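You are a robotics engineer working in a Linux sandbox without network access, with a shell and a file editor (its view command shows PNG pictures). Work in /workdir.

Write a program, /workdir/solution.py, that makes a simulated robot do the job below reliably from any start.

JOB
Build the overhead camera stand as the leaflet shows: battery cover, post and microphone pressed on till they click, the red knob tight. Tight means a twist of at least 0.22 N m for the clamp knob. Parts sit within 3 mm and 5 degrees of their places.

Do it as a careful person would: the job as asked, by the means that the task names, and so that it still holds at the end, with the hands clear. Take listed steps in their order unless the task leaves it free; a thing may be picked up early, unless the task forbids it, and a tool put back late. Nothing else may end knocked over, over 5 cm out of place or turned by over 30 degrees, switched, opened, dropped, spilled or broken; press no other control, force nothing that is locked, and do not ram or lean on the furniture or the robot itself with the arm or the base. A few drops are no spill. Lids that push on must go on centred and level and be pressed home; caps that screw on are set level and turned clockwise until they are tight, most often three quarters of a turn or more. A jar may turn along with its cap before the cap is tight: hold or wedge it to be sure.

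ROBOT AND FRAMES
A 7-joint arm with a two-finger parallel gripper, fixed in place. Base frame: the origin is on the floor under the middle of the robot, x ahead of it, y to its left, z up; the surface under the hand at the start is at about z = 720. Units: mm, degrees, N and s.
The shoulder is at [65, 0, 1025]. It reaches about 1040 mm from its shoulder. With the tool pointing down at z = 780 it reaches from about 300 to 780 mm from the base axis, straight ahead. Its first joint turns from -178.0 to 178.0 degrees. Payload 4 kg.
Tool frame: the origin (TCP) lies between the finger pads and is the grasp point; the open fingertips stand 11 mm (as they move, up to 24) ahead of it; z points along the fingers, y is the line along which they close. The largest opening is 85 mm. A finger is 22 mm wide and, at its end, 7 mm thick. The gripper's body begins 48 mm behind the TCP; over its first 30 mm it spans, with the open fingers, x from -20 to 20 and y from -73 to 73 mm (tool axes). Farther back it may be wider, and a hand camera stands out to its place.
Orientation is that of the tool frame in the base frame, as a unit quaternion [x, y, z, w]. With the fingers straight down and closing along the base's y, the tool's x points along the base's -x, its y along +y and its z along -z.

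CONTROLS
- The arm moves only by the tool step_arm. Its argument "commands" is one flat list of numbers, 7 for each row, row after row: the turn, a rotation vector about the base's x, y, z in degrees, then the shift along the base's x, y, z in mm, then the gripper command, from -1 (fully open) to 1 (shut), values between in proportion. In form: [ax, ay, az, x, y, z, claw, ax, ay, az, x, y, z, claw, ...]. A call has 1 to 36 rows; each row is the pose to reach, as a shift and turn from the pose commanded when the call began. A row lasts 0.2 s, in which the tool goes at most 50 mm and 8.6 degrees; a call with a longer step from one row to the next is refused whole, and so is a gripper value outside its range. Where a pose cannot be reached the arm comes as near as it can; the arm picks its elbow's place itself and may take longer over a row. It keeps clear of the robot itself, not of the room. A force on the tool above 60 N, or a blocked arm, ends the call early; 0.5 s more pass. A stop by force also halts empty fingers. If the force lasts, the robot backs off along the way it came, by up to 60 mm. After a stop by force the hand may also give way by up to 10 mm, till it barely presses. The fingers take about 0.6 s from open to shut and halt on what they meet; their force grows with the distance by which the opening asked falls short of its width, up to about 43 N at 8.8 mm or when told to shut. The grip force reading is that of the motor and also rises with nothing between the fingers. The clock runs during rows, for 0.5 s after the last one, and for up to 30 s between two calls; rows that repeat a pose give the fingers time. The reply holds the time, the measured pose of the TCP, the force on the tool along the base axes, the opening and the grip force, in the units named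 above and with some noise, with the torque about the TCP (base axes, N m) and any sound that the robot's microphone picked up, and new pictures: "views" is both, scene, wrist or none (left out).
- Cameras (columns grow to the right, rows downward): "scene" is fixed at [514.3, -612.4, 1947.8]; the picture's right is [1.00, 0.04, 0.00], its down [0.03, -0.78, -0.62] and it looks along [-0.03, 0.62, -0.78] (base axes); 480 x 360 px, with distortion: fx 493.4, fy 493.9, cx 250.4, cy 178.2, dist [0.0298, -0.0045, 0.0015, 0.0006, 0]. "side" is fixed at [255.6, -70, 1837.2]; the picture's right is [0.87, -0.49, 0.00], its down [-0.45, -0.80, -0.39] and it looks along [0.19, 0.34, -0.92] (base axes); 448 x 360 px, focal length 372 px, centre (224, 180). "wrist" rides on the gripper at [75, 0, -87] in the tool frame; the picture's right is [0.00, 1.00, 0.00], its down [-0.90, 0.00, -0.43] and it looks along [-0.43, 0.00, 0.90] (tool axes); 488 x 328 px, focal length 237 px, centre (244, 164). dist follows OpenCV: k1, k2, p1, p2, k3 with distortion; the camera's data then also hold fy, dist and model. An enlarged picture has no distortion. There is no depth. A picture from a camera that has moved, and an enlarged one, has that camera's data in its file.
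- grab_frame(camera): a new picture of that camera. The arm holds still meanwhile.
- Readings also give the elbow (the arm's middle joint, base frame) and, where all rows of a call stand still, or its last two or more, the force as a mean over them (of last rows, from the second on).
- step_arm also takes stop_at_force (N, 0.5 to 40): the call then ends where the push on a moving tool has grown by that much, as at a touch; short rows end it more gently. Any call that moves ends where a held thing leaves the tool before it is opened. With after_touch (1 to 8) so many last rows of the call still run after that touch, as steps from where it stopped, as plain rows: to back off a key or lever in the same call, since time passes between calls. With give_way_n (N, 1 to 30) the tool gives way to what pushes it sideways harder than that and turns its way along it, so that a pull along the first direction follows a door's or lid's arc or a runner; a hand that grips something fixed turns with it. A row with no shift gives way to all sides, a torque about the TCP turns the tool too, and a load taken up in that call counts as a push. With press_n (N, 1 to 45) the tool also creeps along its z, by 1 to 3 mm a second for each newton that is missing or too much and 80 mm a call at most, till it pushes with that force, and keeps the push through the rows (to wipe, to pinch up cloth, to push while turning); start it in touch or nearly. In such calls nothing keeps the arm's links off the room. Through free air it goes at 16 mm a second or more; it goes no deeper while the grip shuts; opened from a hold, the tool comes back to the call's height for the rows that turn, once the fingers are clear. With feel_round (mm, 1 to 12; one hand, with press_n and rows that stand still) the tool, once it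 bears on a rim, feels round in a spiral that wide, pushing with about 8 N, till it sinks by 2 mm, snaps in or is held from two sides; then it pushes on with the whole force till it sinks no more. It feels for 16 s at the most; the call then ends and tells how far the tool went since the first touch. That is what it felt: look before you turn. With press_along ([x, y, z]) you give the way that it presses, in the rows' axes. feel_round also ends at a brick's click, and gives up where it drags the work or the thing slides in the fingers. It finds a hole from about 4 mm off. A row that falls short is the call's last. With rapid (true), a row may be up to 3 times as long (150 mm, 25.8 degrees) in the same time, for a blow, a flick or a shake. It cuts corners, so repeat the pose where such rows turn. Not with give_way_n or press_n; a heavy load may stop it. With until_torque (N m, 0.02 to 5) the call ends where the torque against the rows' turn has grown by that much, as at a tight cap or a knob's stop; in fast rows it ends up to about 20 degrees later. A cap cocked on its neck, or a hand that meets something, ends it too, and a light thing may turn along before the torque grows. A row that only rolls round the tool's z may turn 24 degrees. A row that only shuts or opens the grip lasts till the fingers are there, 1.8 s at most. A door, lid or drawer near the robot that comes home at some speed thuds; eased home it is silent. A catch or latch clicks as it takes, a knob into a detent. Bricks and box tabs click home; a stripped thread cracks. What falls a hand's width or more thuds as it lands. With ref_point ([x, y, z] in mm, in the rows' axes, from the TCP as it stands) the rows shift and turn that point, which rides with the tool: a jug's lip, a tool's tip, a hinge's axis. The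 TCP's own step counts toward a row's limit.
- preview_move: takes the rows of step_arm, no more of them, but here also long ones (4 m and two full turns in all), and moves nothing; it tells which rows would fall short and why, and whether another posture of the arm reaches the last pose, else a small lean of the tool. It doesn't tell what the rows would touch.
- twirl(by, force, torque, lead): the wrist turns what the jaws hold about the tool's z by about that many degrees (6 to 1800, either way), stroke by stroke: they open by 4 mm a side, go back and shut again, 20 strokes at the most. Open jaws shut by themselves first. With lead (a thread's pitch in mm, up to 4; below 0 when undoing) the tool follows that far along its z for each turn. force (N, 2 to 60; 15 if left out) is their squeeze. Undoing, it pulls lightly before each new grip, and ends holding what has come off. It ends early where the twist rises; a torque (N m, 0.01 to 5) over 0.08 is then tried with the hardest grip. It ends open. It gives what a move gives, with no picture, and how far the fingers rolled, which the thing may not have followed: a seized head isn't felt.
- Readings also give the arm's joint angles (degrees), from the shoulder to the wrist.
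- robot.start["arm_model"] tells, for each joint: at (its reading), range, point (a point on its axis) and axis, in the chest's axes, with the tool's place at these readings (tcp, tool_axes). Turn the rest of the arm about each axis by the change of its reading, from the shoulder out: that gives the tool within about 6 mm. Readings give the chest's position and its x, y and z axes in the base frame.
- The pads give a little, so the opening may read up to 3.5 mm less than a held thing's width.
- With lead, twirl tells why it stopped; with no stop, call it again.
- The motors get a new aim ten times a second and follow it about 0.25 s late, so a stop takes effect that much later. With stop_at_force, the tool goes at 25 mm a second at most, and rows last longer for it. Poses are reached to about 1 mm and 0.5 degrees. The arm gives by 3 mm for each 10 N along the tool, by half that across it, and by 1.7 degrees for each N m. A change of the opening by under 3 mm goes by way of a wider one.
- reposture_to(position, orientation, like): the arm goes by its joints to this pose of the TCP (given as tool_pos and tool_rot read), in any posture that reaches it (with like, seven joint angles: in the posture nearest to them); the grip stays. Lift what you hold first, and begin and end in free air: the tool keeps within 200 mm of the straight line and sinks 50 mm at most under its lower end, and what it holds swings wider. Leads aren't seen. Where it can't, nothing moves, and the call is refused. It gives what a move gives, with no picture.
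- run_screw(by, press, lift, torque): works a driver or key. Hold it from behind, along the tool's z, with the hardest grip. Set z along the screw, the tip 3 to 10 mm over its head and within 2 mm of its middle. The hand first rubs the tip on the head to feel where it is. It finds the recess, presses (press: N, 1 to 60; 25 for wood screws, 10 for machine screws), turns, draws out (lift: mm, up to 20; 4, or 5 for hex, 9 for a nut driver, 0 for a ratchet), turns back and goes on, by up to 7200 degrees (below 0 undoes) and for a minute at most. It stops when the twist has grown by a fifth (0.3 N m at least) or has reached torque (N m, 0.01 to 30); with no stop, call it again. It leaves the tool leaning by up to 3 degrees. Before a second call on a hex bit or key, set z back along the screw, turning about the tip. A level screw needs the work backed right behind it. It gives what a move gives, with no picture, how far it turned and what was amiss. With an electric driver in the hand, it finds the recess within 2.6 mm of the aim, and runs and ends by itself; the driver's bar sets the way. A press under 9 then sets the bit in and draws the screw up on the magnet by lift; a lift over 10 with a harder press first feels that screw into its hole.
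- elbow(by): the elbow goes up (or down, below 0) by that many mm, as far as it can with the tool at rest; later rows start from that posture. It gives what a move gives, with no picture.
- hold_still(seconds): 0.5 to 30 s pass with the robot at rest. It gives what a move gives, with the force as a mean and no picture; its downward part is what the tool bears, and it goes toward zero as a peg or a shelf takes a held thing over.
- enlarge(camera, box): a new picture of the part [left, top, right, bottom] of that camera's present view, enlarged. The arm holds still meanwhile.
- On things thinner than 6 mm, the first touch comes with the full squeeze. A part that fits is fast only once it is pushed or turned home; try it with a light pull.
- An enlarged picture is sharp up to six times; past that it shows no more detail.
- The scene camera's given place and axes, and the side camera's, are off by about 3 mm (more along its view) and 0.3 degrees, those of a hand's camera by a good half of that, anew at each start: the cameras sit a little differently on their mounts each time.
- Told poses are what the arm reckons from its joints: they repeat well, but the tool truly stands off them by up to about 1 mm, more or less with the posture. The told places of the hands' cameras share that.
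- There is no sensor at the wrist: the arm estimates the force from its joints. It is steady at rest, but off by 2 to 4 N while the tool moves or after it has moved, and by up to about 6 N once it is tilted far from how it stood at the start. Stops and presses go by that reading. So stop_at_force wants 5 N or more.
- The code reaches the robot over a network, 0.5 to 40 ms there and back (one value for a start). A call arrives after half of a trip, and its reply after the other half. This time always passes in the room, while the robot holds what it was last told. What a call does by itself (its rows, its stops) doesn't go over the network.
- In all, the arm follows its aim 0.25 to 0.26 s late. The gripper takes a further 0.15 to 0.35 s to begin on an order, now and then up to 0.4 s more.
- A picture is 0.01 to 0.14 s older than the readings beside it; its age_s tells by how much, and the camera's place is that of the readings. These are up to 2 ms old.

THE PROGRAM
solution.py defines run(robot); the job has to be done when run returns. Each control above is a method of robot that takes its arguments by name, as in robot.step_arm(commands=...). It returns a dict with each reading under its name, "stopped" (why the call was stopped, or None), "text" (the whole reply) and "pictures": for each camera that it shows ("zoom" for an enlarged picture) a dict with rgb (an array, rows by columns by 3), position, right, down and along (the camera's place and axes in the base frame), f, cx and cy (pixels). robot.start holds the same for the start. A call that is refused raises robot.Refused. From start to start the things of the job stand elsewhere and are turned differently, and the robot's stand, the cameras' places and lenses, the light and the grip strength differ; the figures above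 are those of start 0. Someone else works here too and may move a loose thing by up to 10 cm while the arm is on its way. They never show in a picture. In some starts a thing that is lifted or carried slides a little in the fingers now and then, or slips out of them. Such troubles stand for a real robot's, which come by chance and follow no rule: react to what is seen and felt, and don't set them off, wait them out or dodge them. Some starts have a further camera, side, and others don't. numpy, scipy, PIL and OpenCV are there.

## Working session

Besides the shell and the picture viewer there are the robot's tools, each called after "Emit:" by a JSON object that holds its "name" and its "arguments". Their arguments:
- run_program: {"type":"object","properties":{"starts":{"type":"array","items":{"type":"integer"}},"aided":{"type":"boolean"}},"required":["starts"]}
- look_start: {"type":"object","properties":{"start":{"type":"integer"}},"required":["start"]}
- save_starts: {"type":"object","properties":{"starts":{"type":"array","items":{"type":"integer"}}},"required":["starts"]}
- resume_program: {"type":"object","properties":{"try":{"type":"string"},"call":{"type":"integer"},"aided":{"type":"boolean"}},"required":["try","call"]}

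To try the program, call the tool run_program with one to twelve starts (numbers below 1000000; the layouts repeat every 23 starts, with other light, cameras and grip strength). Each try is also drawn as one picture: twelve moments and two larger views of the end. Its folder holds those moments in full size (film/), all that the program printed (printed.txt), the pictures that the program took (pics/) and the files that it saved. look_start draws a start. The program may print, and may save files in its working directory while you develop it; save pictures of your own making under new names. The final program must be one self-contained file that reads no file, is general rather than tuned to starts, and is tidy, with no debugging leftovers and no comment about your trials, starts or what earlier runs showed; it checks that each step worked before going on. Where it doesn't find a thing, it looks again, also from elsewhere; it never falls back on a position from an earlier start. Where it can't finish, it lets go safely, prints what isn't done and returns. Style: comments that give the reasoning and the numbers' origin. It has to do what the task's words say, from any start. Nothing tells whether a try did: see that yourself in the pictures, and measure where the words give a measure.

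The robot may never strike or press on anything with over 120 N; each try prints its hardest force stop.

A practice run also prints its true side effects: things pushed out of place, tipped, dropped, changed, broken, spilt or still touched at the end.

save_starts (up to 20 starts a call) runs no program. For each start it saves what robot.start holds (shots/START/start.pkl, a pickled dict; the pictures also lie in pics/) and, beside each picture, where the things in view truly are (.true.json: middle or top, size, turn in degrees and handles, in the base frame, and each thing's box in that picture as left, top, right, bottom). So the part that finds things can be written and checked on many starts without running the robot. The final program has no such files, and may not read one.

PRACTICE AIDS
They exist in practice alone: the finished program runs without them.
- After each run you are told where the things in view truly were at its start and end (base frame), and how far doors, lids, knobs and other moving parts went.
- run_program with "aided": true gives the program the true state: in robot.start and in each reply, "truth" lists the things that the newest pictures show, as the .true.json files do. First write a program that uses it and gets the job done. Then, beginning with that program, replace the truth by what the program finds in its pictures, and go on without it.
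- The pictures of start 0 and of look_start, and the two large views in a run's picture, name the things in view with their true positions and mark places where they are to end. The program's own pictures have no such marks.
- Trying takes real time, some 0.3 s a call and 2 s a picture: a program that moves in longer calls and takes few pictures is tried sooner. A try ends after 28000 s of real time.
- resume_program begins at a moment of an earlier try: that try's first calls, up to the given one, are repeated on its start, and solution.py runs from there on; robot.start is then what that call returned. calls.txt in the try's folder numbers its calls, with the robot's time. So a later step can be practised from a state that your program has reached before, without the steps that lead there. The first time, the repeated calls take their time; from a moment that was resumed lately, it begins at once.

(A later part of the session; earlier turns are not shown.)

```bash
cd /workdir && cat src/e_arm.py src/f_plan.py
```

```text
# --------------------------------------------------------------------- arm

SHOULDER = np.array([65.0, 0.0, 1025.0])
UPPER_ARM, FOREARM, WRIST_TO_TOOL = 421.0, 314.0, 309.5  # between the joints of arm_model
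FULL_OPENING = 85
TOUCH = 6.0  # N; the force reading is off by up to 4 N on a moving arm
PADS = shift(z=12)  # in the tool frame: about where they bear on a part
DOWNWARD = turn(x=180)  # the tool pointing down, with its camera toward +x


def posture(tool):
    """With the elbow up: the distance from shoulder to wrist, the elbow's height, the wrist's
    bend (joint 6; below zero if bent upward) and its roll (joint 7; zero with the camera on the far side)."""
    out = tool[:3, 3] - WRIST_TO_TOOL * tool[:3, 2] - SHOULDER
    stretch = np.linalg.norm(out)
    rise = np.degrees(np.arcsin(out[2] / stretch))

    def corner(near, far):
        return np.degrees(np.arccos(np.clip((near ** 2 + stretch ** 2 - far ** 2) / (2 * near * stretch), -1, 1)))

    elbow = SHOULDER[2] + UPPER_ARM * np.sin(np.radians(rise + corner(UPPER_ARM, FOREARM)))
    forearm, _, above = (turn(z=heading(out)) @ turn(y=corner(FOREARM, UPPER_ARM) - rise))[:3, :3].T @ tool[:3, :3]
    # With a straight wrist, joints 5 and 7 can trade their turns; a little bias settles that.
    return stretch, elbow, angle(forearm, UP) * -np.sign(above[2]), heading(forearm + 0.25 * above)


def in_reach(tool, spare=1.0):
    """Inside the joints' ranges (735 mm stretched out, 117 and 175 degrees) and off the robot's own
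    column, with a wrist that needn't flip. A goal keeps something to spare, to give the way there some play."""
    stretch, _, bend, roll = posture(tool)
    column = min(np.hypot(*(tool[:2, 3] - back * tool[:2, 2] - SHOULDER[:2])) for back in (0, WRIST_TO_TOOL))
    return (255 + 15 * spare < stretch < 730 - 8 * spare and -12 + 10 * spare < bend < 115 - 6 * spare
            and abs(roll) < 170 - (22 if bend > 25 else 60) * spare and column > 170 + 30 * spare)


def straight(a, b, shares):
    """Poses on the straight way from a to b."""
    rotation, translation = turn_between(a, b), (b - a)[:3, 3]
    return [nudged(a, a[:3, 3], share * rotation, share * translation) for share in shares]


def swung(a, b, shares):
    """Poses on an arc round the shoulder from a to b. The hand rolls the way
    round that doesn't pass the end of the last joint."""
    ends = []
    for pose in (a, b):
        bearing = heading(pose[:3, 3] - SHOULDER)
        local = turn(z=-bearing) @ shift(*-SHOULDER) @ pose
        lean, roll = swing(-UP, local[:3, 2]), posture(pose)[3]
        yaw = roll + wrapped(heading((turn(*-lean) @ local)[:3, 0]) - roll)
        ends.append(np.r_[bearing, local[:3, 3], lean, yaw])
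    mixes = [ends[0] + share * (ends[1] - ends[0]) for share in shares]
    return [shift(*SHOULDER) @ turn(z=m[0]) @ shift(*m[1:4]) @ turn(*m[4:7]) @ turn(z=m[7]) @ DOWNWARD for m in mixes]


def effort(a, b, stride=45.0):
    """Roughly the rows that it takes from a to b. The tool may turn 8.6 degrees in a row; if the
    last joint has to turn faster than that, the arm helps it by swinging its elbow far aside."""
    turning = max(abs(posture(a)[3] - posture(b)[3]), np.linalg.norm(turn_between(a, b)))
    return max(np.linalg.norm((b - a)[:3, 3]) / stride, turning / 8)


def stepped(a, b, stride, way=straight):
    """The way from a to b in equal rows of at most `stride` mm."""
    rough = way(a, b, np.linspace(0, 1, 7))
    count = int(6 * max(effort(p, q, stride) for p, q in zip(rough, rough[1:]))) + 1
    return way(a, b, np.arange(1, count + 1) / count)


class Arm:
    """Moves the robot and keeps its newest readings."""

    def __init__(self, robot):
        self.robot, self.reading = robot, robot.start
        self.aim = self.pose  # rows count from the pose last commanded, not from the one reached
        self.opening = FULL_OPENING
        self.clicked = self.popped = False  # the last sound of a catch was a click; one has let go
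        self.part, self.held = None, None  # what the fingers hold, and its pose in the tool frame

    @property
    def pose(self):
        pose = shift(*self.reading["tool_pos"])
        pose[:3, :3] = Rotation.from_quat(self.reading["tool_rot"]).as_matrix()
        return pose

    @property
    def width(self):
        return int(np.clip(round(self.reading["width"]), 0, FULL_OPENING))

    def play(self, poses, **options):
        """One row for each pose. Gives why it was stopped, or None."""
        claw = 1 - 2 * self.opening / FULL_OPENING
        alarms = 0
        while poses:
            some, width = poses[:36], self.width
            rows = [[*turn_between(self.aim, p), *(p - self.aim)[:3, 3], claw] for p in some]
            self.reading = self.robot.step_arm(commands=np.round(rows, 4).ravel().tolist(), **options)
            for sound in re.findall("snap|pop", str(self.reading.get("heard"))):
                self.clicked, self.popped = sound == "snap", self.popped or sound == "pop"
            stop = self.reading["stopped"] or next((key for key in self.reading if "out of reach" in key), None)
            self.aim = self.pose if stop else some[-1]
            row = re.search(r"row (\d+): the held thing left", stop or "")
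            # After a stop the fingers may ease off for a moment; no force then tells nothing.
            slack = self.width <= width + 1 and self.reading["finger_force"] < 0.5
            # A slip in the last rows stops nothing: only the shut fingers tell of it.
            if self.part and (self.width < 3 or row and (slack or self.width < width - 4)):
                raise Dropped("it has slipped out of the fingers")
            if not stop:
                poses = poses[36:]
                continue
            alarms += 1
            if not row or alarms > 8:
                return stop
            # It is still there: a hold as light as the foam's sets off that stop by itself.
            poses = stepped(self.aim, poses[int(row[1]) - 1], 20) + poses[int(row[1]):]
        return None

    def go(self, pose, stride=20.0, **options):
        return self.play(stepped(self.aim, pose, stride), **options)

    def trim(self):
        """In free air: makes the next move take out what the last one missed. The miss
        (up to 1 mm) depends on the direction, so this helps if the move goes on the same way."""
        self.aim = self.pose

    def roll(self, by):
        """Turns about the tool's z: clockwise from above, when that points down."""
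        count = int(abs(by) / 9) + 1
        self.play([self.aim @ turn(z=by * k / count) for k in range(1, count + 1)])

    def raise_elbow(self):
        """The arm lets its elbow drift aside; the reach is reckoned for an elbow that is up."""
        if self.reading["elbow"][2] < posture(self.aim)[1] - 20:
            self.reading = self.robot.elbow(by=200)
            self.trim()

    def untangle(self):
        """High up and in free air: goes by the joints into the plain posture, pointing down."""
        bearing = heading(self.aim[:3, 3] - SHOULDER)
        upright = Rotation.from_matrix((turn(z=bearing) @ DOWNWARD)[:3, :3]).as_quat()
        self.reading = self.robot.reposture_to(position=self.aim[:3, 3].tolist(), orientation=upright.tolist(),
                                               like=[bearing, 20, 0, 90, 0, 70, 0])
        self.trim()

    def grip(self, opening):
        self.opening = min(opening, FULL_OPENING)
        # The fingers may start 0.75 s late; a stop meanwhile leaves them halfway.
        if self.play([self.aim] * 2):
            self.play([self.aim] * 2)


# ---------------------------------------------------------- grips and ways

NARROW = 3.0  # the least room left beside a thing: twice the error of a fitted pose and a move together
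WIDE = 18.0  # the same on a fast way, where the arm lags and cuts corners


class Grip:
    """A way to hold a part. The pads close across it at a height on its axis, with
    the tips `depth` past that point; the hand is turned by `spin` about the part's
    z and comes in `pitch` degrees off it. With an `x`, it takes the handle there instead."""

    def __init__(self, part, spin, pitch, height, depth, x=0):
        self.width = part.handles[x] if x else part.widths[-1 if spin % 180 else 0]
        self.tool = (shift(x, 0, height) @ turn(z=spin) @ turn(y=pitch)
                     @ shift(z=fingertips(self.width) - depth) @ DOWNWARD)
        self.depth, self.standoff = depth, depth + (22 if pitch == 0 and height == part.top else 50)
        self.opening = self.lift = None  # set once the surroundings are checked


class Planner:
    """Chooses grips, viewpoints and ways among the things on the bench as they stand now.
    `spare` scales the margins: a grip is chosen with the full ones, so that it
    still works with smaller ones once the part sits a little otherwise in the hand."""

    def __init__(self, bench, without=None, spare=1.0):
        self.bench, self.things, self.spare = bench, bench.things(without), spare
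        # The heights of table, board and base are known well, so the fingertips may come within 1 mm.
        sunk = shift(z=1 - NARROW)
        self.obstacles = Bulk([(model, sunk @ pose if model in (TABLE, BOARD, BASE) else pose)
                               for model, pose in self.things + [(TABLE, bench.board)]])

    def room(self, tool, opening, part=None, held=None):
        room = self.obstacles.gap(hand(opening).skin, tool)
        return min(room, self.obstacles.gap(part.model.skin, tool @ held)) if part else room

    def clear(self, a, b, opening):
        """Can the empty hand go straight from a to b?"""
        shares = np.linspace(0, 1, int(np.linalg.norm((b - a)[:3, 3]) / 12) + 2)
        return (in_reach(a, self.spare) and in_reach(b, self.spare)
                and all(self.room(pose, opening) >= self.spare * NARROW for pose in straight(a, b, shares)))

    def snagged(self, tool):
        return any(effort(tool, snag, 4) < 3 for snag in self.bench.snags)

    def route(self, start, goal, opening, part=None, held=None, margin=WIDE):
        """Rows from start to goal: direct, else over the lowest free height, from which a slip does
        least harm. Where no way has the full margin, a narrower one is taken, and more slowly."""
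        def raised(pose, height):
            pose = shift(z=max(height - pose[2, 3], 0)) @ pose
            while posture(pose)[0] > 724:
                pose = shift(*5 * unit(SHOULDER[:2] - pose[:2, 3] + WRIST_TO_TOOL * pose[:2, 2])) @ pose
            return pose

        def free(pose):
            # Next to its ends the way can't be wider than it is there.
            needed = min(room - 1 + (np.linalg.norm((pose - end)[:2, 3]) + np.linalg.norm(turn_between(pose, end))) / 5
                         for end, room in ends)
            return in_reach(pose, 0) and self.room(pose, opening, part, held) >= min(needed, margin)

        def open_way(a, b):
            return all(free(pose) for pose in stepped(a, b, 15, swung))

        def emerged(pose):
            # From under an overhang the hand first backs off: along its fingers, or level.
            ways = [-pose[:3, 2], *circle(1, 0)[::4]]
            backed = (shift(*far * way) @ pose for far in range(0, 240, 40) for way in ways[:1 + far])
            return next((p for p in backed if open_way(p, raised(p, BOARD_TOP + 260)) and open_way(pose, p)), pose)

        ends = [(end, min(self.room(end, opening, part, held), NARROW + 1)) for end in (start, goal)]
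        near, far = emerged(start), emerged(goal)
        heights = np.arange(min(start[2, 3], goal[2, 3]) + 30, 1250, 30)
        for corners in [[start, goal]] + [[start, near, raised(near, h), raised(far, h), far, goal] for h in heights]:
            legs = [(a, b) for a, b in zip(corners, corners[1:]) if not np.allclose(a, b)] or [(start, goal)]
            if all(open_way(a, b) for a, b in legs):
                # Each corner is asked for twice, so that the lagging arm gets there before it turns off.
                return [pose for a, b in legs for pose in stepped(a, b, margin * (2 if part else 2.5), swung) + [b]]
        if margin > NARROW:
            return self.route(start, goal, opening, part, held, NARROW)
        raise Setback("there is no free way for the hand")

    def viewpoint(self, start, opening, eye, points, distance, earlier, yaws, along):
        """A tool pose from which the hand camera (at `eye` in the tool frame) sees the
        points, from another side than the earlier views, and if it can along that line."""
        target = (points.min(0) + points.max(0)) / 2
        half_angle = np.degrees(np.arctan(np.linalg.norm(points - target, axis=1).max() / distance))
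        # From 9 degrees outside the tool's z to 32 degrees inside, the picture is free of the fingers.
        sight = turn(y=-np.clip(30 - half_angle, 11, 22))[:3, 2]
        outward, options = turn(z=heading(target - SHOULDER)), []
        for lean, yaw, tip, farther in itertools.product((0, 15, 30, 45), yaws, (0, 10), (1, 1.3)):
            tool = outward @ turn(y=-lean) @ turn(z=yaw) @ turn(y=tip) @ DOWNWARD
            tool[:3, 3] = target - tool[:3, :3] @ (eye + farther * distance * sight)
            if in_reach(tool) and posture(tool)[2] > 20:
                ray = tool[:3, :3] @ sight
                apart = min([angle(ray, target - v.eye) for v in earlier] + [45])
                # Seen from straight above, brass and copper only mirror the lamps.
                slant = min(angle(ray, -UP), 28)
                worth = apart / 40 + slant / 80 + 4 * min(abs(ray @ along), 0.6)
                options.append((effort(start, tool) / 40 + lean / 100 + farther - worth, tool))
        best, screens = (np.inf, None), Bulk(self.things)
        for cost, tool in sorted(options, key=lambda o: o[0]):
            if cost < best[0] and self.room(tool, opening) >= WIDE:
                hidden = screens.hides(points + 3 * UP, carry(tool, eye)).any(0).mean()
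                best = min(best, (cost + 2 * hidden, tool), key=lambda o: o[0])
        return best[1]

    def can_pick(self, part, pose, grip):
        """Is there room for the grip? If so, sets how wide to open for it and which way to lift."""
        tool = pose @ grip.tool
        eased = shift(z=2) @ tool  # as they shut, the fingertips may bear lightly on the bench
        if not in_reach(tool, self.spare) or self.room(eased, grip.width) < self.spare * NARROW:
            return False
        if self.snagged(tool):
            return False
        openings = (min(grip.width + play, FULL_OPENING) for play in (24, 14, 4 + int(4 * self.spare)))
        grip.opening = next((o for o in openings if self.clear(tool, tool @ shift(z=-grip.standoff), o)), None)
        if grip.opening is None:
            return False

        def part_room(lift):
            return self.obstacles.gap(part.model.skin, shift(*lift) @ pose)

        # Out of a cup or off a pin only straight up will do; from under an overhang, only aslant.
        now = part_room(np.zeros(3))
        if now < -2:
            lifts = [height * UP for height in range(35, 180, 20) if part_room(height * UP) > 8][:1]
        else:
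            aslant = [carry(turn(z=yaw), (far, 0, 15)) for far in (40, 90) for yaw in range(0, 360, 45)]
            lifts = (lift for lift in [35 * UP, 70 * UP] + aslant if part_room(lift) > 5 * self.spare
                     and all(part_room(k * lift / 6) > now - 1 for k in range(1, 6)))
        grip.lift = next((lift for lift in lifts if self.clear(eased, shift(*lift) @ tool, grip.width)), None)
        return grip.lift is not None

    def can_fit(self, step, home, width):
        """Has the hand room to take the part home, to open by 6 mm a side, and to leave?"""
        return self.clear(shift(z=4) @ home, shift(z=max(step.entries[0], step.part.depth) + 26) @ home, width + 12)

    def fitting_spin(self, step, seat, held, width):
        """Which of its look-alike turns the part is best fitted in, or None if the hand has no room."""
        options = []
        for spin in step.part.spins():
            home = seat @ turn(z=spin) @ inverse(held)
            room = min(self.room(shift(z=4) @ home, width + 12), 10)
            options.append((abs(posture(home)[3] - step.roll) / 60 - room, spin, home))
        options.sort(key=lambda o: o[0])
        return next((spin for _, spin, home in options if self.can_fit(step, home, width)), None)

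    def from_above(self, tips, opening, leeway):
        """A tool pose that points down with the fingertips at the origin of `tips`.
        To find room, it may turn from those axes by `leeway` degrees."""
        options = []
        for spin in range(0, 360, 15):
            tool, askew = tips @ shift(z=fingertips(opening)) @ turn(z=spin) @ DOWNWARD, abs(wrapped(spin, 180))
            room = min(self.room(shift(z=up) @ tool, opening) for up in (5, 25, 50))
            if askew <= leeway and in_reach(tool, self.spare) and room > self.spare * NARROW:
                options.append((askew / 10 + abs(posture(tool)[3]) / 60 - min(room, 15), tool))
        if not options:
            raise Setback("the hand has no room over it")
        return min(options, key=lambda o: o[0])[1]

    def fitting_grip(self, step, seat):
        """A grip from the part's top with which it can be both picked up and fitted, or None."""
        part, options = step.part, []
        pose = self.bench.poses[part]
        for spin, share in itertools.product(sorted({*part.spins(), 180}), (1, 0.75, 0.45)):
            grip = Grip(part, spin, 0, part.top, share * part.depth)
            tool = pose @ grip.tool
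            if angle(tool[:3, 2], -UP) < 65 and in_reach(tool):
                room = min(self.room(shift(z=12) @ tool, grip.width + 24), 12)
                options.append((abs(posture(tool)[3]) / 40 - room - 40 * share, grip))
        return next((grip for _, grip in sorted(options, key=lambda o: o[0]) if self.can_pick(part, pose, grip)
                     and self.fitting_spin(step, seat, inverse(grip.tool), grip.width) is not None), None)

    def free_spots(self, part, near):
        """Some flat spots with room all round, where an upright hand can take the part again."""
        bench = self.bench
        radius = np.hypot(*part.model.size[:2]) / 2
        cells = grid((-500, 500), (-120, 120), 20).reshape(-1, 3)
        spots = carry(bench.board, cells)
        spots[:, 2] = bench.level(spots)
        flat = np.ptp(bench.level(spots[:, None] + circle(min(radius, 35) + 15, 0)), axis=1) < 1
        dots = np.vstack([carry(pose, model.skin.dots[model.skin.owners >= (model is BOARD)])  # all but its plate
                          for model, pose in self.things] + [snag[:3, 3] for snag in bench.snags])
        room = cKDTree(dots[:, :2]).query(spots[:, :2])[0] - min(radius, 35)
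        # What slips may roll. The table ends just before the board, and its other edges aren't known.
        risk = 2.5 * np.maximum(20 - cells[:, 1], 0) + 120 * (spots[:, 2] < bench.board[2, 3] - 6)
        cost = np.linalg.norm(spots - near, axis=1) + 6 * np.maximum(70 - room, 0) + risk
        chosen = []
        for spot in spots[np.argsort(cost)][(flat & (room > 15))[np.argsort(cost)]]:
            if 300 < np.hypot(*(spot - SHOULDER)[:2]) < 640 and all(np.linalg.norm(spot - c) > 60 for c in chosen):
                chosen.append(spot)
        return chosen[:10]

    def placing(self, part, held, width, tilt, spots, start):
        """The tool pose that sets the held part on one of the spots, tilted
        by that much about the line between the pads. None if there is none."""
        model, axis, opening = part.model, unit(held[1, :3] * (1, 1, 0)), min(width + 16, FULL_OPENING)
        # Fingertips that stand past the part get there first. It may fall the rest: the flat washer even 12 mm.
        fall = 12 if model is WASHER else 7 * (1 - self.spare) - 1
        attitudes, makeshift = [], None
        for sign in (1, -1) if tilt else (1,):
            pose = turn(*sign * tilt * axis) @ shift(*-model.middle)
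            tool = shift(z=-carry(pose, model.corners)[:, 2].min()) @ pose @ inverse(held)
            lowest = carry(tool, hand(width).skin.dots)[:, 2].min()
            if angle(tool[:3, 2], -UP) < 80 - 8 * self.spare and lowest > -fall:
                attitudes.append(shift(z=max(1.5 - lowest, 0)) @ tool)
        for spot in spots if attitudes else ():
            tools = [shift(*spot) @ turn(z=yaw) @ tool for tool in attitudes for yaw in range(0, 360, 15)]
            # The hand leans most freely sideways, so a part that is to be stood up later should lie that way.
            outward = unit((spot - SHOULDER) * (1, 1, 0))
            tools = [tool for tool in tools if in_reach(tool, self.spare)]
            tools.sort(key=lambda t: effort(start, t) + max(40 - posture(t)[2], 0)
                       + 60 * abs((t @ held)[:3, 2] @ outward) + 100 * (not in_reach(t)))
            for tool in tools:
                if (self.obstacles.gap(model.skin, shift(z=7) @ tool @ held) > 5 + self.spare * NARROW
                        and self.clear(tool, shift(z=60) @ tool, width)
                        and self.clear(tool, tool @ shift(z=-60), opening)):
                    if self.can_take_again(tool, held, opening):
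                        return tool
                    makeshift = tool if makeshift is None else makeshift
        return makeshift

    def can_take_again(self, tool, held, opening):
        """Will the next grip on a part that is set down so have room? It comes from halfway
        between above and the part's top. 15 mm up, only other things than the bench can be near."""
        again = nudged(tool, (tool @ PADS)[:3, 3], swing(tool[:3, 2], -UP - (tool @ held)[:3, 2]), 15 * UP)
        return any(all(in_reach(pose) and self.room(pose, opening) > 10 for pose in (grip, grip @ shift(z=-60)))
                   for grip in (again, again @ turn(z=180)))

    def righting(self, part):
        """A grip, and a tilt at which to set the part down with it: upright if one
        move can do that, else halfway, so that a second move can."""
        model, pose = part.model, self.bench.poses[part]
        spots = self.free_spots(part, self.bench.middle(part))
        # From these tilts, knob, lamp and boom tip the right way up; the others lie still on their sides.
        tilts = {WASHER: (0,), KNOB: (0, 75), LAMP: (0, 75), BOOM: (0, 55, 70)}.get(model, (0, 90))
        spins = range(0, 360, 180 // len(part.widths)) if part.sides else part.spins()
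        heights = np.linspace(*part.waist, int(np.ptp(part.waist) / 12) + 2)
        options = []
        for spin, pitch in itertools.product(spins, range(-150, 151, 10)):
            tool = pose @ Grip(part, spin, pitch, heights.mean(), 10).tool
            slant = angle(tool[:3, 2], -UP)
            for tilt in tilts if slant < 72 and in_reach(tool, 0) else ():
                # Small leans at both ends, level pads, and a deep hold near the middle are safest.
                cost = (slant / 45) ** 2 + ((abs(pitch) - tilt) / 45) ** 2 + 5 * abs(tool[2, 1]) + tilt / 4
                holds = itertools.product(heights, (20, 14, 10, 7, 4, 2), (0, *part.handles))
                options += [(cost + abs(height - heights.mean()) / 40 + 8 / depth + abs(x) / 100,
                             tilt, spin, pitch, height, depth, x)
                            for height, depth, x in holds if abs(abs(pitch) - tilt) < 72]
        for _, tilt, *shape in sorted(options):
            grip = Grip(part, *shape)
            if shape[-1] and model.bulk.gap(hand(grip.width - 4).skin, grip.tool @ shift(z=-4)) > 0:
                continue  # the pads would miss that handle
            if (model.bulk.gap(hand(grip.width + 8).skin, grip.tool) > 2 and self.can_pick(part, pose, grip)
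                    and self.placing(part, inverse(grip.tool), grip.width, tilt, spots, pose @ grip.tool) is not None):
                return grip, tilt
        return None, None

    def pushers(self, part, ahead):
        """Tool poses, the upright ones first, with the shut fingertips just behind the part as seen that way."""
        pose, middle = self.bench.poses[part], self.bench.middle(part)
        itself, corners = Bulk([(part.model, pose)]), carry(pose, part.model.corners)
        line = middle - np.arange(0, 130, 2)[:, None] * ahead
        line[:, 2] = corners[:, 2].min() + min(np.ptp(corners[:, 2]) / 2, 9)
        behind = line[np.flatnonzero(itself.distances(line).min(0) < 9).max(initial=0)]
        # As low as can be, so as not to tip it; 14 mm clears the edge of the board or the base.
        heights = [corners[:, 2].min() + up for up in (1.5, 14) if up < 0.8 * np.ptp(corners[:, 2])]
        heights = [z for z in heights if self.obstacles.distances(np.array([[*behind[:2], z + 6]])).min() > 6]
        leans = [(0, 0), *itertools.product((20, 40, 60), range(0, 360, 30))]
        for (lean, bearing), spin, z in itertools.product(leans, range(0, 360, 45), heights):
            hang = turn(z=bearing) @ turn(y=lean) @ turn(z=heading(ahead) + spin - bearing) @ DOWNWARD
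            tips = carry(hang, oblong(11, 7.5, fingertips(0)))
            nearest = shift(*(behind - tips.mean(0))[:2], z - tips[:, 2].min()) @ hang
            if in_reach(nearest, self.spare) and self.room(nearest, 0) > 0:
                tools = (shift(*-back * ahead) @ nearest for back in (2, 6, 10, 14))
                tools = (t for t in tools if all(itself.gap(hand(0).skin, t @ shift(z=-d)) > 2 for d in (0, 20)))
                tool = next(tools, None)
                if (tool is not None and itself.gap(hand(0).skin, shift(*12 * ahead) @ tool) < 0
                        and not self.snagged(tool) and self.clear(tool, tool @ shift(z=-60), 0)):
                    yield tool

    def shoving(self, part):
        """A tool pose, and a way to push the part from there to where the hand has more room."""
        bench, model = self.bench, part.model
        pose, middle = bench.poses[part], bench.middle(part)
        waist, upright = carry(pose, np.mean(part.waist) * UP), abs(pose[2, 2]) > 0.9
        floor = carry(pose, model.corners)[:, 2].min()
        column = np.array([[*waist[:2], floor + up] for up in range(8, 200, 20)])
        # It glances off what it merely grazes, so its way is tried with 3 mm less all round.
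        slim = np.diag([*np.maximum(1 - 6 / model.size, 0.1), 1])
        slim = pose @ shift(*model.middle) @ slim @ shift(*-model.middle)

        def openness(way):
            # The hand widens by half its height, up to 50 mm. Behind the base, or far out, it can't lean either.
            apart = self.obstacles.distances(column + way, self.obstacles.tops > floor + 5).min(0)
            behind = carry(inverse(bench.board), waist + way)[1] - 120
            far_out = np.hypot(*(waist + way - SHOULDER)[:2]) - 600
            return min((apart - np.minimum((column[:, 2] - floor) / 2, 50)).min(), 45) - max(behind, far_out, 0) / 6

        options, before = [], openness(0)
        for yaw, far in itertools.product(range(0, 360, 15), (25, 50, 80, 120, 170)):
            way = carry(turn(z=heading(bench.board[:3, 0]) + yaw), (far, 0, 0))
            x, y, _ = carry(inverse(bench.board), middle + way)
            shares = np.linspace(1, 0, far // 10, endpoint=False)
            # Parts are laid out within these bounds, so there is table there.
            if (abs(x) < 520 and -120 < y < 230 and (openness(way) > before + 5 or far > 50)
                    and all(self.obstacles.gap(model.skin, shift(*share * way) @ slim) > 0 for share in shares)):
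                rolls = 0 if part.sides or upright else np.linalg.norm(np.cross(pose[:3, 2], unit(way)))
                falls = np.ptp(bench.level(np.array([middle, middle + way + 15 * unit(way)])))
                options.append((far / 10 + 25 * rolls + falls * (1 + 2 * upright) - openness(way), yaw, way))
        options.sort(key=lambda o: o[0])
        for yaw in dict.fromkeys(option[1] for option in options):
            ways = [option[2] for option in options if option[1] == yaw]
            for tool in self.pushers(part, unit(ways[0])):
                for way in ways:
                    end = shift(*way) @ tool
                    if self.clear(end, tool, 0) and self.clear(end, end @ shift(z=-60), 0):
                        return tool, way
        return None, None
```

```bash
cd /workdir && sed -n 1,330p src/h_build.py
```

```text
# ---------------------------------------------------------------- building

# Where to try next after landing on a rim, in the tool's x and y. The holes have about
# 1 mm of play, and the camera's slanting view is least sure along x.
MISSES = [(0, 0), (0, 0), (0.9, 0), (-0.9, 0), (0, 0.9), (0, -0.9), (1.8, 0), (-1.8, 0)]
PUSH = 5.5  # mm past a touch; the arm gives 1 mm for about 2 N, and a catch takes 5 N
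TIGHT = 0.4  # N m; the 0.22 asked for, and three times the error of the reading


class Screwing:
    """Turns the knob on its stud, stroke by stroke. Unless the knob is pushed down meanwhile, the twist
    lifts the post out of its catch. A stop by torque would let that push off, so the end is felt for in steps."""

    RUN = 360 * THREAD_LENGTH / THREAD_PITCH

    def __init__(self, arm):
        self.arm, self.tight = arm, False
        grip = Grip(arm.part, 0, 0, arm.part.top, arm.part.depth)
        self.centred = arm.aim @ arm.held @ turn(z=heading(inverse(arm.held)[:2, 0])) @ grip.tool
        self.askew = inverse(self.centred) @ arm.aim  # till the first new grip
        self.turned = self.wound = 0.0  # the knob in all, and the wrist
        # The last joint has to stay within 140 degrees of its middle.
        self.first, self.last = arm.reading["joint angles"][6] + np.array([-140, 140])
        self.strains = []

    def pose(self, height):
        sunk = THREAD_PITCH * min(self.turned, self.RUN + 360) / 360
        return shift(z=height - sunk) @ self.centred @ turn(z=self.wound) @ self.askew

    def twist(self, by):
        """Turns on, and says whether that seems to have taken more than the turns before."""
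        arm, rows, count = self.arm, [self.pose(-PUSH)], int(abs(by) / 8) + 1
        for _ in range(count):
            self.turned += by / count
            self.wound += by / count
            rows.append(self.pose(-PUSH))
        if arm.play(rows):
            left = turn_between(rows[-1], arm.aim)[2]
            left = (left + 10) % 360 - 10 if by > 0 else left
            self.turned, self.wound = self.turned - left, self.wound - left
        # Two rough measures: the reading, and how far the arm gives (1.7 degrees for each N m).
        self.strains.append(0.3 * arm.reading["moment"][2] + 0.7 * turn_between(arm.aim, arm.pose)[2] / 1.7)
        return self.strains[-1] - np.median(self.strains) > 0.2

    def open(self):
        """Lets go, and gives the twist that the knob had. The torque reading has an offset
        that only holds still while the arm does, so that is what the reading loses."""
        holding = self.arm.reading["moment"][2]
        self.arm.grip(48)
        return holding - self.arm.reading["moment"][2]

    def shut(self):
        self.arm.go(self.pose(0), 6)
        self.arm.grip(0)
        if self.arm.width < 30:
            raise Dropped("it has come off the stud")

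    def ease(self):
        """From a grip on the knob to an open hand, a quarter turn back."""
        self.tight = False
        self.twist(-90)
        self.open()

    def tighten(self):
        """From a grip on the knob to an open hand. Notes whether it was measured as tight."""
        torques = [0.0]
        while True:
            free_run = self.RUN - 330 - self.turned  # the thread may take up to a turn early
            if torques[-1] > 0.15:
                self.twist((TIGHT + 0.1 - torques[-1]) / 0.018)  # the twist grows by 0.018 N m a degree
            elif free_run > 1:
                self.twist(min(self.last - self.wound, free_run))
            else:
                while self.wound < self.last and not self.twist(10):
                    pass
            torques.append(self.open())
            self.askew = np.eye(4)
            # Weak fingers may slip on the knob a little short of the aim.
            if torques[-1] > TIGHT or sum(torque > 0.15 for torque in torques) > 8 or self.turned > 2 * self.RUN:
                self.tight = max(torques) > TIGHT - 0.1
                return
            if self.wound > self.last - 30:
                self.arm.go(self.pose(0))
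                self.arm.roll(self.first - self.wound)
                self.wound = self.first
            self.shut()


class Builder:
    """Does the steps."""

    def __init__(self, robot):
        self.arm = Arm(robot)
        self.eyes = Eyes(robot, self.arm)
        self.screwing = None  # the knob's, once that is on its stud
        self.flaws = {}  # what may be amiss with parts that are built in, and whether it is

    @property
    def bench(self):
        return self.eyes.bench

    def landing(self, step):
        return self.bench.seat(step) @ shift(z=step.bears)

    def pick(self, part, grip):
        arm, bench, model = self.arm, self.bench, part.model
        pose = bench.poses[part]
        ready = pose @ grip.tool @ shift(z=-grip.standoff)
        travel(arm, Planner(bench), ready, grip.opening)
        # A last look, since someone may have moved a thing while the hand was on its way.
        if not self.eyes.check_neighbours(part):
            travel(arm, Planner(bench), ready)
        views, others = [self.eyes.picture(carry(pose, model.corners), 12)], bench.things(part)
        pose = fit(model, pose, views, (0.1, 0.1, 0.7, 1.5, 1.5, 0.2), 4, others)
        if match(model, pose, views, others) < GONE:
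            raise Setback("it has been moved")
        bench.poses[part] = pose
        tool = pose @ grip.tool
        stop = arm.go(tool @ shift(z=-grip.standoff / 2), 5, stop_at_force=1.5 * TOUCH)
        if not stop:
            arm.trim()
            stop = arm.go(tool, 4, stop_at_force=1.5 * TOUCH)
        if stop:
            bench.snags.append(tool)
            arm.go(tool @ shift(z=-grip.standoff))
            raise Setback("the fingers met something on the way in")
        if model is WASHER and grip.depth < part.depth:
            # Off its peg, so thin a thing is only caught with the fingertips down on what it lies on.
            arm.grip(min(grip.opening, grip.width + 10))
            arm.go(tool @ shift(z=part.depth - grip.depth), 1, stop_at_force=TOUCH)
        # The foam takes 2 N for a squeeze of 5 mm, which is many times its weight.
        squeeze = 5 if model is FOAM else 0
        arm.grip(grip.width - squeeze if squeeze else 0)
        if abs(arm.width + squeeze - grip.width) > 4:
            bench.snags.append(tool)
            arm.grip(grip.opening)
            arm.go(tool @ shift(z=-grip.standoff))
            raise Setback("the fingers didn't close on it")
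        arm.part, arm.held = part, inverse(arm.pose) @ bench.poses.pop(part)
        arm.held[1, 3] = inverse(grip.tool)[1, 3]
        if not part.sides:  # told with its y between the pads
            arm.held = arm.held @ turn(z=heading(arm.held[1, :2]) - 90)
        stop = arm.go(shift(*grip.lift) @ arm.aim, 8)
        if stop:
            raise Setback(stop)

    def hand_over(self):
        """From here on the held part counts as standing where it is."""
        arm = self.arm
        if arm.part:
            self.bench.poses[arm.part] = arm.pose @ arm.held
            arm.part = arm.held = None

    def release(self, standoff):
        """Opens a little and backs the hand off along its fingers."""
        arm, before, rocks = self.arm, self.arm.pose, 0
        self.hand_over()
        arm.grip(arm.width + 14)
        # If a pad stays caught on a fitted part, opening pulls the hand aside. It is rocked free, gently at first.
        while abs((inverse(before) @ arm.pose)[1, 3]) > 2 and rocks < 4:
            rocks += 1
            swivels = rocks * np.array([1, 2, 2, 1, 0, -1, -2, -2, -1, 0])
            arm.play([before @ PADS @ turn(y=swivel) @ inverse(PADS) for swivel in swivels])
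        arm.go(arm.aim @ shift(z=-standoff), 15)
        if rocks:
            self.eyes.find_base()
            self.secure()

    def set_down(self, tilt=0):
        """Stands the held part on a free spot."""
        arm = self.arm
        for _ in range(3):
            planner = Planner(self.bench, spare=0.2)
            for _ in range(2):  # once more there, in case it has slid on the way
                self.eyes.look_at_held()
                spots = planner.free_spots(arm.part, carry(arm.pose @ arm.held, arm.part.model.middle))
                tool = planner.placing(arm.part, arm.held, arm.width, tilt, spots, arm.aim)
                if tool is None:
                    raise Setback("there is no way to set it down")
                travel(arm, planner, shift(z=60) @ tool)  # the rest by touch, should a thing have been put there
            if not arm.go(shift(z=8) @ tool, 4, stop_at_force=TOUCH):
                arm.trim()
                arm.go(tool, 2, stop_at_force=TOUCH)
                return self.release(60)
            self.bench.snags.append(tool)
            arm.go(shift(z=90) @ tool)
        raise Setback("something is in the way at every free spot")

    def stand_up(self, part, spare=1.0):
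        """Moves a part to a free spot, upright or on the way to that. Says whether it could be gripped."""
        grip, tilt = Planner(self.bench, part, spare).righting(part)
        if grip:
            self.pick(part, grip)
            self.set_down(tilt)
        return grip is not None

    def shove(self, part):
        """Pushes a part out of a tight spot with the shut fingertips. Says whether there was a way to."""
        arm = self.arm
        tool, way = Planner(self.bench, part, spare=0.5).shoving(part)
        if tool is None:
            return False
        travel(arm, Planner(self.bench), tool @ shift(z=-60), 0)
        self.bench.snags.append(tool)  # should this not help, it is no use doing it again
        if not arm.go(tool, 4, stop_at_force=1.5 * TOUCH):
            arm.go(shift(*way) @ tool, 4, stop_at_force=1.5 * TOUCH)
            self.bench.poses[part] = shift(*(arm.aim - tool)[:3, 3] - 4 * unit(way)) @ self.bench.poses[part]
            arm.go(shift(*-6 * unit(way)) @ arm.aim)
        arm.go(arm.aim @ shift(z=-60), 10)
        return True

    def make_room(self, part):
        """Moves the nearest loose part that can be in the open hand's way. Says whether there was one."""
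        bench = self.bench

        def gap(other):
            return other.model.bulk.gap(part.model.skin, inverse(bench.poses[other]) @ bench.poses[part], 100)

        for other in sorted((p for p in bench.loose() if p is not part and gap(p) < 50), key=gap):
            self.eyes.locate(other)
            if self.stand_up(other):
                self.eyes.locate(other)
                return True
        return False

    def fetch(self, step):
        """Picks the step's part up the way it has to be held, standing it up first if need be."""
        part = step.part
        for moves in range(8):
            self.eyes.locate(part)
            if moves > 2:  # two moves stand anything up, so it is this spot that is no good
                self.bench.snags.append(shift(*self.bench.middle(part)))
            for spare in (1.0, 0.3):  # the hand goes in by touch, so a close fit is worth a try
                grip = Planner(self.bench, part, spare).fitting_grip(step, self.landing(step))
                if grip:
                    return self.pick(part, grip)
                if self.stand_up(part, spare):
                    break
            else:
                if not (self.make_room(part) or self.shove(part)):
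                    raise Setback("there is no room to grip it")
        raise Setback("it won't stand up")

    def take_aim(self, step):
        """Looks at the held part and its host from right beside the place, where the errors
        of arm and camera are the same for both. Gives the tool's pose with the part landed."""
        arm, bench, planner = self.arm, self.bench, Planner(self.bench, spare=0.4)
        spin = planner.fitting_spin(step, self.landing(step), arm.held, arm.width)
        if spin is None:
            raise Setback("the hand has no room at its place")
        mouth = carry(self.landing(step), circle(16, step.entries[-1])[::4])
        over = shift(z=step.entries[0]) @ self.landing(step) @ turn(z=spin) @ inverse(arm.held)
        options = []
        for offset in itertools.product((0, -30, -55), (0, -45, 45), (-18, -45, -75)):
            tool = over @ shift(*offset)
            if in_reach(tool) and planner.room(tool, arm.width, arm.part, arm.held) > 10:
                screens = Bulk(planner.things + [(fingers(arm.width), tool), (arm.part.model, tool @ arm.held)])
                hidden = screens.hides(mouth + 2 * UP, (tool @ self.eyes.mount)[:3, 3]).any(0).mean()
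                options.append((hidden + np.linalg.norm(offset) / 250, tool))
        if not options:
            raise Setback("the hand has no room over its place")
        travel(arm, planner, min(options, key=lambda o: o[0])[1])
        self.eyes.look_at_host(step.host, mouth)
        self.eyes.look_at_held()
        home = self.landing(step) @ turn(z=spin) @ inverse(arm.held)
        # Pushed in aslant, a part would swivel on between the pads; held by its stud, the post would spin.
        if (angle(home[:3, 2], -UP) > 12 or arm.width < min(arm.part.widths) - 8
                or not Planner(bench, spare=0.4).can_fit(step, home, arm.width)):
            raise Setback("it has slid too far in the fingers")
        return home

    def lower(self, step, home):
        """Lowers the part by touch, creeping at each rim. Says whether it got all the way down."""
        arm = self.arm
        top = step.entries[0] + 4
        travel(arm, Planner(self.bench), shift(z=top + 16) @ home)
        for height in (top + 8, top):
            arm.go(shift(z=height) @ home, 4)
            arm.trim()
        arm.clicked = False
        heights = [top]
        while heights[-1] > 0.5:
            # A stop comes 0.25 s late: 1 mm a row keeps a landing under 10 N.
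            careful = any(-3 < heights[-1] - rim < 7 for rim in (*step.entries, -2))
            heights.append(max(heights[-1] - (1 if careful else 4), 0.5))
        arm.play([shift(z=height) @ home for height in heights], stop_at_force=TOUCH)
        left = (arm.pose - home)[2, 3]
        if 2.5 < left < step.entries[-1] - 4:  # it is in, and merely rubs
            arm.go(shift(z=0.5 - left) @ arm.aim, 1.5, stop_at_force=2 * TOUCH)
            left = (arm.pose - home)[2, 3]
        if left > 2.5 and not arm.clicked:
            arm.go(shift(z=top + 14 - left) @ arm.aim, 10)
            return False
        return True

    def press(self):
        """Presses the held part till its catch clicks, with 20 N at most: beyond that it slides in the fingers."""
        arm, start = self.arm, self.arm.aim
        for depth in (4.5, 7, 10):
            arm.go(shift(z=-depth) @ start, 1.5)
            if arm.clicked:
                break
        arm.go(shift(z=-2) @ start)
        return arm.clicked

    def slide_on(self, step):
        """Takes the foam down the microphone. Let go on the tip, it would cock;
        squeezed by just under 2 mm, its hole is round enough and the pads still guide it."""
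        self.hand_over()
        self.arm.grip(step.part.widths[0] - 1.8)
        self.arm.go(shift(z=2 - step.bears) @ self.arm.aim, 1.5, stop_at_force=2 * TOUCH)

    def push_on(self, part):
        """Presses on a fitted part's top with the shut fingertips."""
        arm, bench = self.arm, self.bench
        tool = Planner(bench, part, spare=0.4).from_above(bench.seat(STEPS[part.name]) @ shift(z=part.top), 0, 90)
        travel(arm, Planner(bench), shift(z=40) @ tool, 0)
        arm.go(shift(z=-PUSH) @ tool, 3, stop_at_force=2.5 * TOUCH)
        arm.go(shift(z=30) @ tool, 8)

    def close_round(self, part, tips, width, leeway=0):
        """Sets a part straight: closes the fingers just to its width, with their tips at that pose."""
        arm, bench, opening = self.arm, self.bench, min(width + 35, FULL_OPENING)
        tips = tips @ shift(z=fingertips(width) - fingertips(opening))  # they come forward as they close
        tool = Planner(bench, part, spare=0.4).from_above(tips, opening, leeway)
        travel(arm, Planner(bench), shift(z=50) @ tool, opening)
        arm.go(shift(z=30) @ tool, 5)
        arm.trim()
        if not arm.go(tool, 4, stop_at_force=TOUCH):
            for play in (16, 8, 0.5, 14):  # in steps, so as not to fling it
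```

```bash
cd /workdir && sed -n 330,600p src/h_build.py
```

```text
            for play in (16, 8, 0.5, 14):  # in steps, so as not to fling it
                arm.grip(width + play)
        arm.go(shift(z=50) @ tool, 10)

    def work_down(self, step):
        """Pushes the foam home, and sets it straight if it has cocked. Gripped and
        pulled off for a new try, it would take the microphone along."""
        bench, part = self.bench, step.part
        for _ in range(3):
            seated = self.inspect(step)
            if not (seated or part in bench.poses and bench.over_seat(part, bench.middle(part))):
                return False
            if not seated:
                cocked = inverse(bench.seat(step)) @ bench.poses[part]
                tips = shift(z=cocked[2, 3] + part.top - part.depth) @ turn(z=heading(cocked[:2, 2]) + 90)
                self.close_round(part, bench.seat(step) @ tips, part.widths[0], leeway=90)
            self.push_on(part)
            if seated:
                return True
        return self.inspect(step)

    def secure(self):
        """If a catch has been heard to let go, presses home all that are in, each by what stands on it."""
        built = self.bench.built
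        for _ in range(3):
            if not self.arm.popped:
                break
            self.arm.popped = False
            for pile in (("cover",), ("knob", "post"), ("foam", "mic")):
                for part in [PARTS[name] for name in pile if PARTS[name] in built][:1]:
                    self.push_on(part)
        self.flaws["a catch keeps letting go"] = self.arm.popped

    def boom_line(self):
        """Where the boom belongs, whatever the post's play in its socket."""
        return self.bench.base @ STEPS["post"].place @ STEPS["boom"].place

    def boom_miss(self):
        """Measures the boom. Gives how far the camera's hole stands to the left of where it belongs."""
        bench, boom = self.bench, PARTS["boom"]
        views = self.eyes.look(carry(self.boom_line(), BOOM.skin.dots[::7]), 20, 280, 2)
        bench.move_base(fit(BASE, bench.base, views, (0.02, 0.02, 0.5, 1.5, 1.5, 0.2), 4, bench.things(BASE)))
        pose, others = self.boom_line(), bench.things(boom)
        for reach in (12, 4):
            pose = fit(BOOM, pose, views, (0.5, 1, 3, 1, 1, 0.5), reach, others, pose)
        bench.poses[boom] = pose
        return (inverse(self.boom_line()) @ pose @ STEPS["camera"].place)[1, 3]

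    def straighten_boom(self, lead):
        """Brings the boom's wide end into line, or that far to the left of it."""
        self.close_round(PARTS["boom"], self.boom_line() @ shift(125, lead, 2), 50)

    def take_knob(self):
        screwing = self.screwing
        moved = (self.bench.seat(STEPS["knob"]) - screwing.centred)[:2, 3]
        if np.linalg.norm(moved) > 2.5:  # more than two measures of one place differ by
            screwing.centred = shift(*moved) @ screwing.centred
        screwing.wound = screwing.first + 90
        travel(self.arm, Planner(self.bench), screwing.pose(40), 56)
        screwing.shut()

    def leave_knob(self):
        self.bench.poses[PARTS["knob"]] = self.bench.seat(STEPS["knob"])
        self.arm.go(self.screwing.pose(40), 15)

    def clamp(self, step):
        """Screws the held knob tight."""
        self.screwing = Screwing(self.arm)
        self.hand_over()
        self.screwing.tighten()
        self.leave_knob()
        if not (self.screwing.tight or self.inspect(step)):
            raise Setback("its thread doesn't take")
        self.bench.built.append(step.part)
        # Of the 3 mm allowed, the camera's play in its hole takes up to 1 mm, and this measure's error 0.5.
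        self.align(0.8)

    def align(self, tolerance):
        """The knob drags the boom round on its way down. If that ends out
        of line, the knob is eased by a quarter turn and the boom set straight."""
        lead = 1.3  # mm at the camera's hole: about as far as tightening again drags it
        for again in range(5):
            miss = self.boom_miss()
            self.flaws["the boom is out of line"] = abs(miss) > 2.5
            if abs(miss) < tolerance + 0.2 * again and self.screwing.tight or again == 4:
                return
            lead -= np.clip(miss / 2, -1, 1) if again else 0
            self.take_knob()
            self.screwing.ease()
            self.leave_knob()
            try:
                self.straighten_boom(lead)
            finally:
                self.take_knob()
                self.screwing.tighten()
                self.leave_knob()

    def sits(self, step, views):
        """Do the views show the part in its place? If not, its likeliest pose near there is noted."""
        bench, part, model, seat = self.bench, step.part, step.part.model, self.bench.seat(step)
        if model in (BOOM, WASHER):  # till the knob is down, the boom hangs on the sleeve's edge
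            seat = seat @ shift(z=1.5 if model is BOOM else 2.5) @ turn(y=5)
        others = bench.things(part)
        pose = fit(model, seat, views, (1, 1.5, 1, 0.7, 0.7, 0.7), 3 + model.radius / 15, others, seat)
        score = match(model, pose, views, others)
        free_score, free = bench.refined(part, seat, views)
        astray = (free_score > max(1.25 * score, FOUND)
                  and (np.linalg.norm((free - seat)[:3, 3]) > 3.5 or angle(free[:3, 2], seat[:3, 2]) > 8))
        if astray or score < SEATED or np.linalg.norm((pose - seat)[:3, 3]) > 3.5:
            bench.lose(part)
            if free_score > GONE / 2:
                bench.poses[part] = free
            return False
        return True

    def inspect(self, step):
        """Looks at a part's place from two sides. Says whether it sits there."""
        model, seat = step.part.model, self.bench.seat(step)
        self.bench.poses[step.part] = seat
        return self.sits(step, self.eyes.look(carry(seat, model.skin.dots[::7]), 20, 220 + model.radius / 2, 2))

    def settled(self, step):
        return self.work_down(step) if step.part.model is FOAM else self.inspect(step)

    def do(self, step):
        arm, part = self.arm, step.part
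        self.fetch(step)
        if not any(self.lower(step, self.take_aim(step) @ shift(*miss)) for miss in MISSES):
            raise Setback("it won't go in")
        if part.model is KNOB:
            return self.clamp(step)
        if part.model is BOOM:
            arm.roll(-3)  # about as far as the knob will drag it the other way
        if part.model is FOAM:
            self.slide_on(step)
        clicked = step.clicks and self.press()
        self.release(part.depth + 25)
        self.bench.poses[part] = self.bench.seat(step)
        if step.clicks and not clicked:
            raise Setback("it hasn't clicked")
        # A catch only clicks with its part in place.
        if not (clicked or self.settled(step)):
            raise Setback("it doesn't sit in its place")
        self.bench.built.append(part)

    def let_go(self):
        """Empties the hand without dropping anything: on a free spot, else on whatever is below."""
        arm, part = self.arm, self.arm.part
        for tilt in (0, 90, angle(arm.held[:3, 2], -UP)):
            try:
                return self.set_down(tilt)
            except Dropped:
                raise
            except Setback:
                continue
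        arm.go(shift(z=BOARD_TOP - 12 - arm.aim[2, 3]) @ arm.aim, 4, stop_at_force=TOUCH)
        self.release(40)
        self.bench.lose(part)

    def back_off(self, least):
        """Raises the empty hand by at least that much, and till it is well clear, unless something is over it."""
        arm, planner = self.arm, Planner(self.bench)
        for risen in range(0, 180, 30):
            room, higher = planner.room(arm.aim, arm.width), shift(z=30) @ arm.aim
            if (room >= WIDE and risen >= least or planner.room(higher, arm.width) < min(room - 2, NARROW)
                    or arm.go(higher, 10)):
                break

    def recover(self, step, setback):
        """Frees the hand after a setback and looks at what that may have changed."""
        arm, bench = self.arm, self.bench
        if arm.part and not isinstance(setback, Dropped):
            with contextlib.suppress(Dropped):
                self.let_go()
        fallen = arm.part
        if fallen:
            self.hand_over()
            bench.lose(fallen)
        # The fingers may still touch the part, or have shut on what it was going over.
        if fallen or arm.opening < arm.width - 3:
            arm.grip(arm.width + 12)
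        self.back_off(60 if fallen else 0)
        self.eyes.find_base()
        # The foam clings to the microphone more firmly than the catch does.
        if step.part.model is FOAM and step.host in bench.built and not self.inspect(STEPS[step.host.name]):
            bench.built.remove(step.host)
        slid_in = fallen is step.part and bench.over_seat(fallen, bench.last_seen[fallen])
        if slid_in and not step.clicks and fallen.model is not KNOB and self.settled(step):
            bench.built.append(fallen)
        elif fallen:
            self.eyes.look_round(bench.last_seen[fallen])

    def complete(self, step):
        """Does a step, mending setbacks. Raises if they go on."""
        setback = None
        for _ in range(10):
            try:
                if setback:
                    self.recover(step, setback)
                for part in (step.host, step.part):
                    if part and part not in self.bench.built:
                        self.do(STEPS[part.name])
                return self.secure()
            except (Setback, self.arm.robot.Refused) as trouble:
                setback = trouble
                print(f"{step.part.name}: {setback}")
        raise setback

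    def check_stand(self):
        """Looks whether the boom is still in line, and the parts that merely rest on the stand still there."""
        bench = self.bench
        # Fitting them can swing the boom within the post's play, and as easily it goes back.
        if abs(self.boom_miss()) > 1.5:
            self.straighten_boom(0)
            self.align(2.5)
        self.secure()
        steps = [STEPS[name] for name in ("weight", "lamp", "camera", "foam")]
        dots = np.vstack([carry(bench.seat(step), step.part.model.skin.dots[::7]) for step in steps])
        views = self.eyes.look(dots, 10, 320, 3)
        for step in steps:
            if not (self.sits(step, views) or self.inspect(step)):
                bench.built.remove(step.part)

    def build(self):
        eyes = self.eyes
        eyes.find_bench()
        eyes.calibrate()
        # No way is planned low over the bench while a part is unaccounted for, if looking again can help it.
        for yaws in (YAWS, (60, 90), (-60, -90)):
            if len(self.bench.poses) < len(PARTS):
                eyes.survey(yaws)
        for _ in range(3):
            if self.missing():
                for name in self.missing():
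                    self.complete(STEPS[name])
                self.check_stand()

    def missing(self):
        return [name for name, step in STEPS.items() if not self.bench or step.part not in self.bench.built]

    def undone(self):
        """What is left to do, in words."""
        flaws = {**self.flaws, "the knob isn't tight": self.screwing and not self.screwing.tight}
        return [f"the {name} isn't in place" for name in self.missing()] + [flaw for flaw in flaws if flaws[flaw]]

    def withdraw(self):
        """Ends with the hand empty, open and well above everything."""
        with contextlib.suppress(Dropped):
            if self.arm.part:
                self.let_go()
        self.arm.part = None
        travel(self.arm, Planner(self.bench), overhead(self.arm.aim))
        self.arm.grip(FULL_OPENING)


def run(robot):
    builder = Builder(robot)
    for task in (builder.build, builder.withdraw):
        try:
            task()
        except Exception as trouble:  # of whatever kind: the hand still has to let go safely
            print("Gave up:", trouble)
        if not builder.bench:
            break
    undone = builder.undone()
    print("Not done: " + "; ".join(undone) if undone else "The stand is built.")
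```

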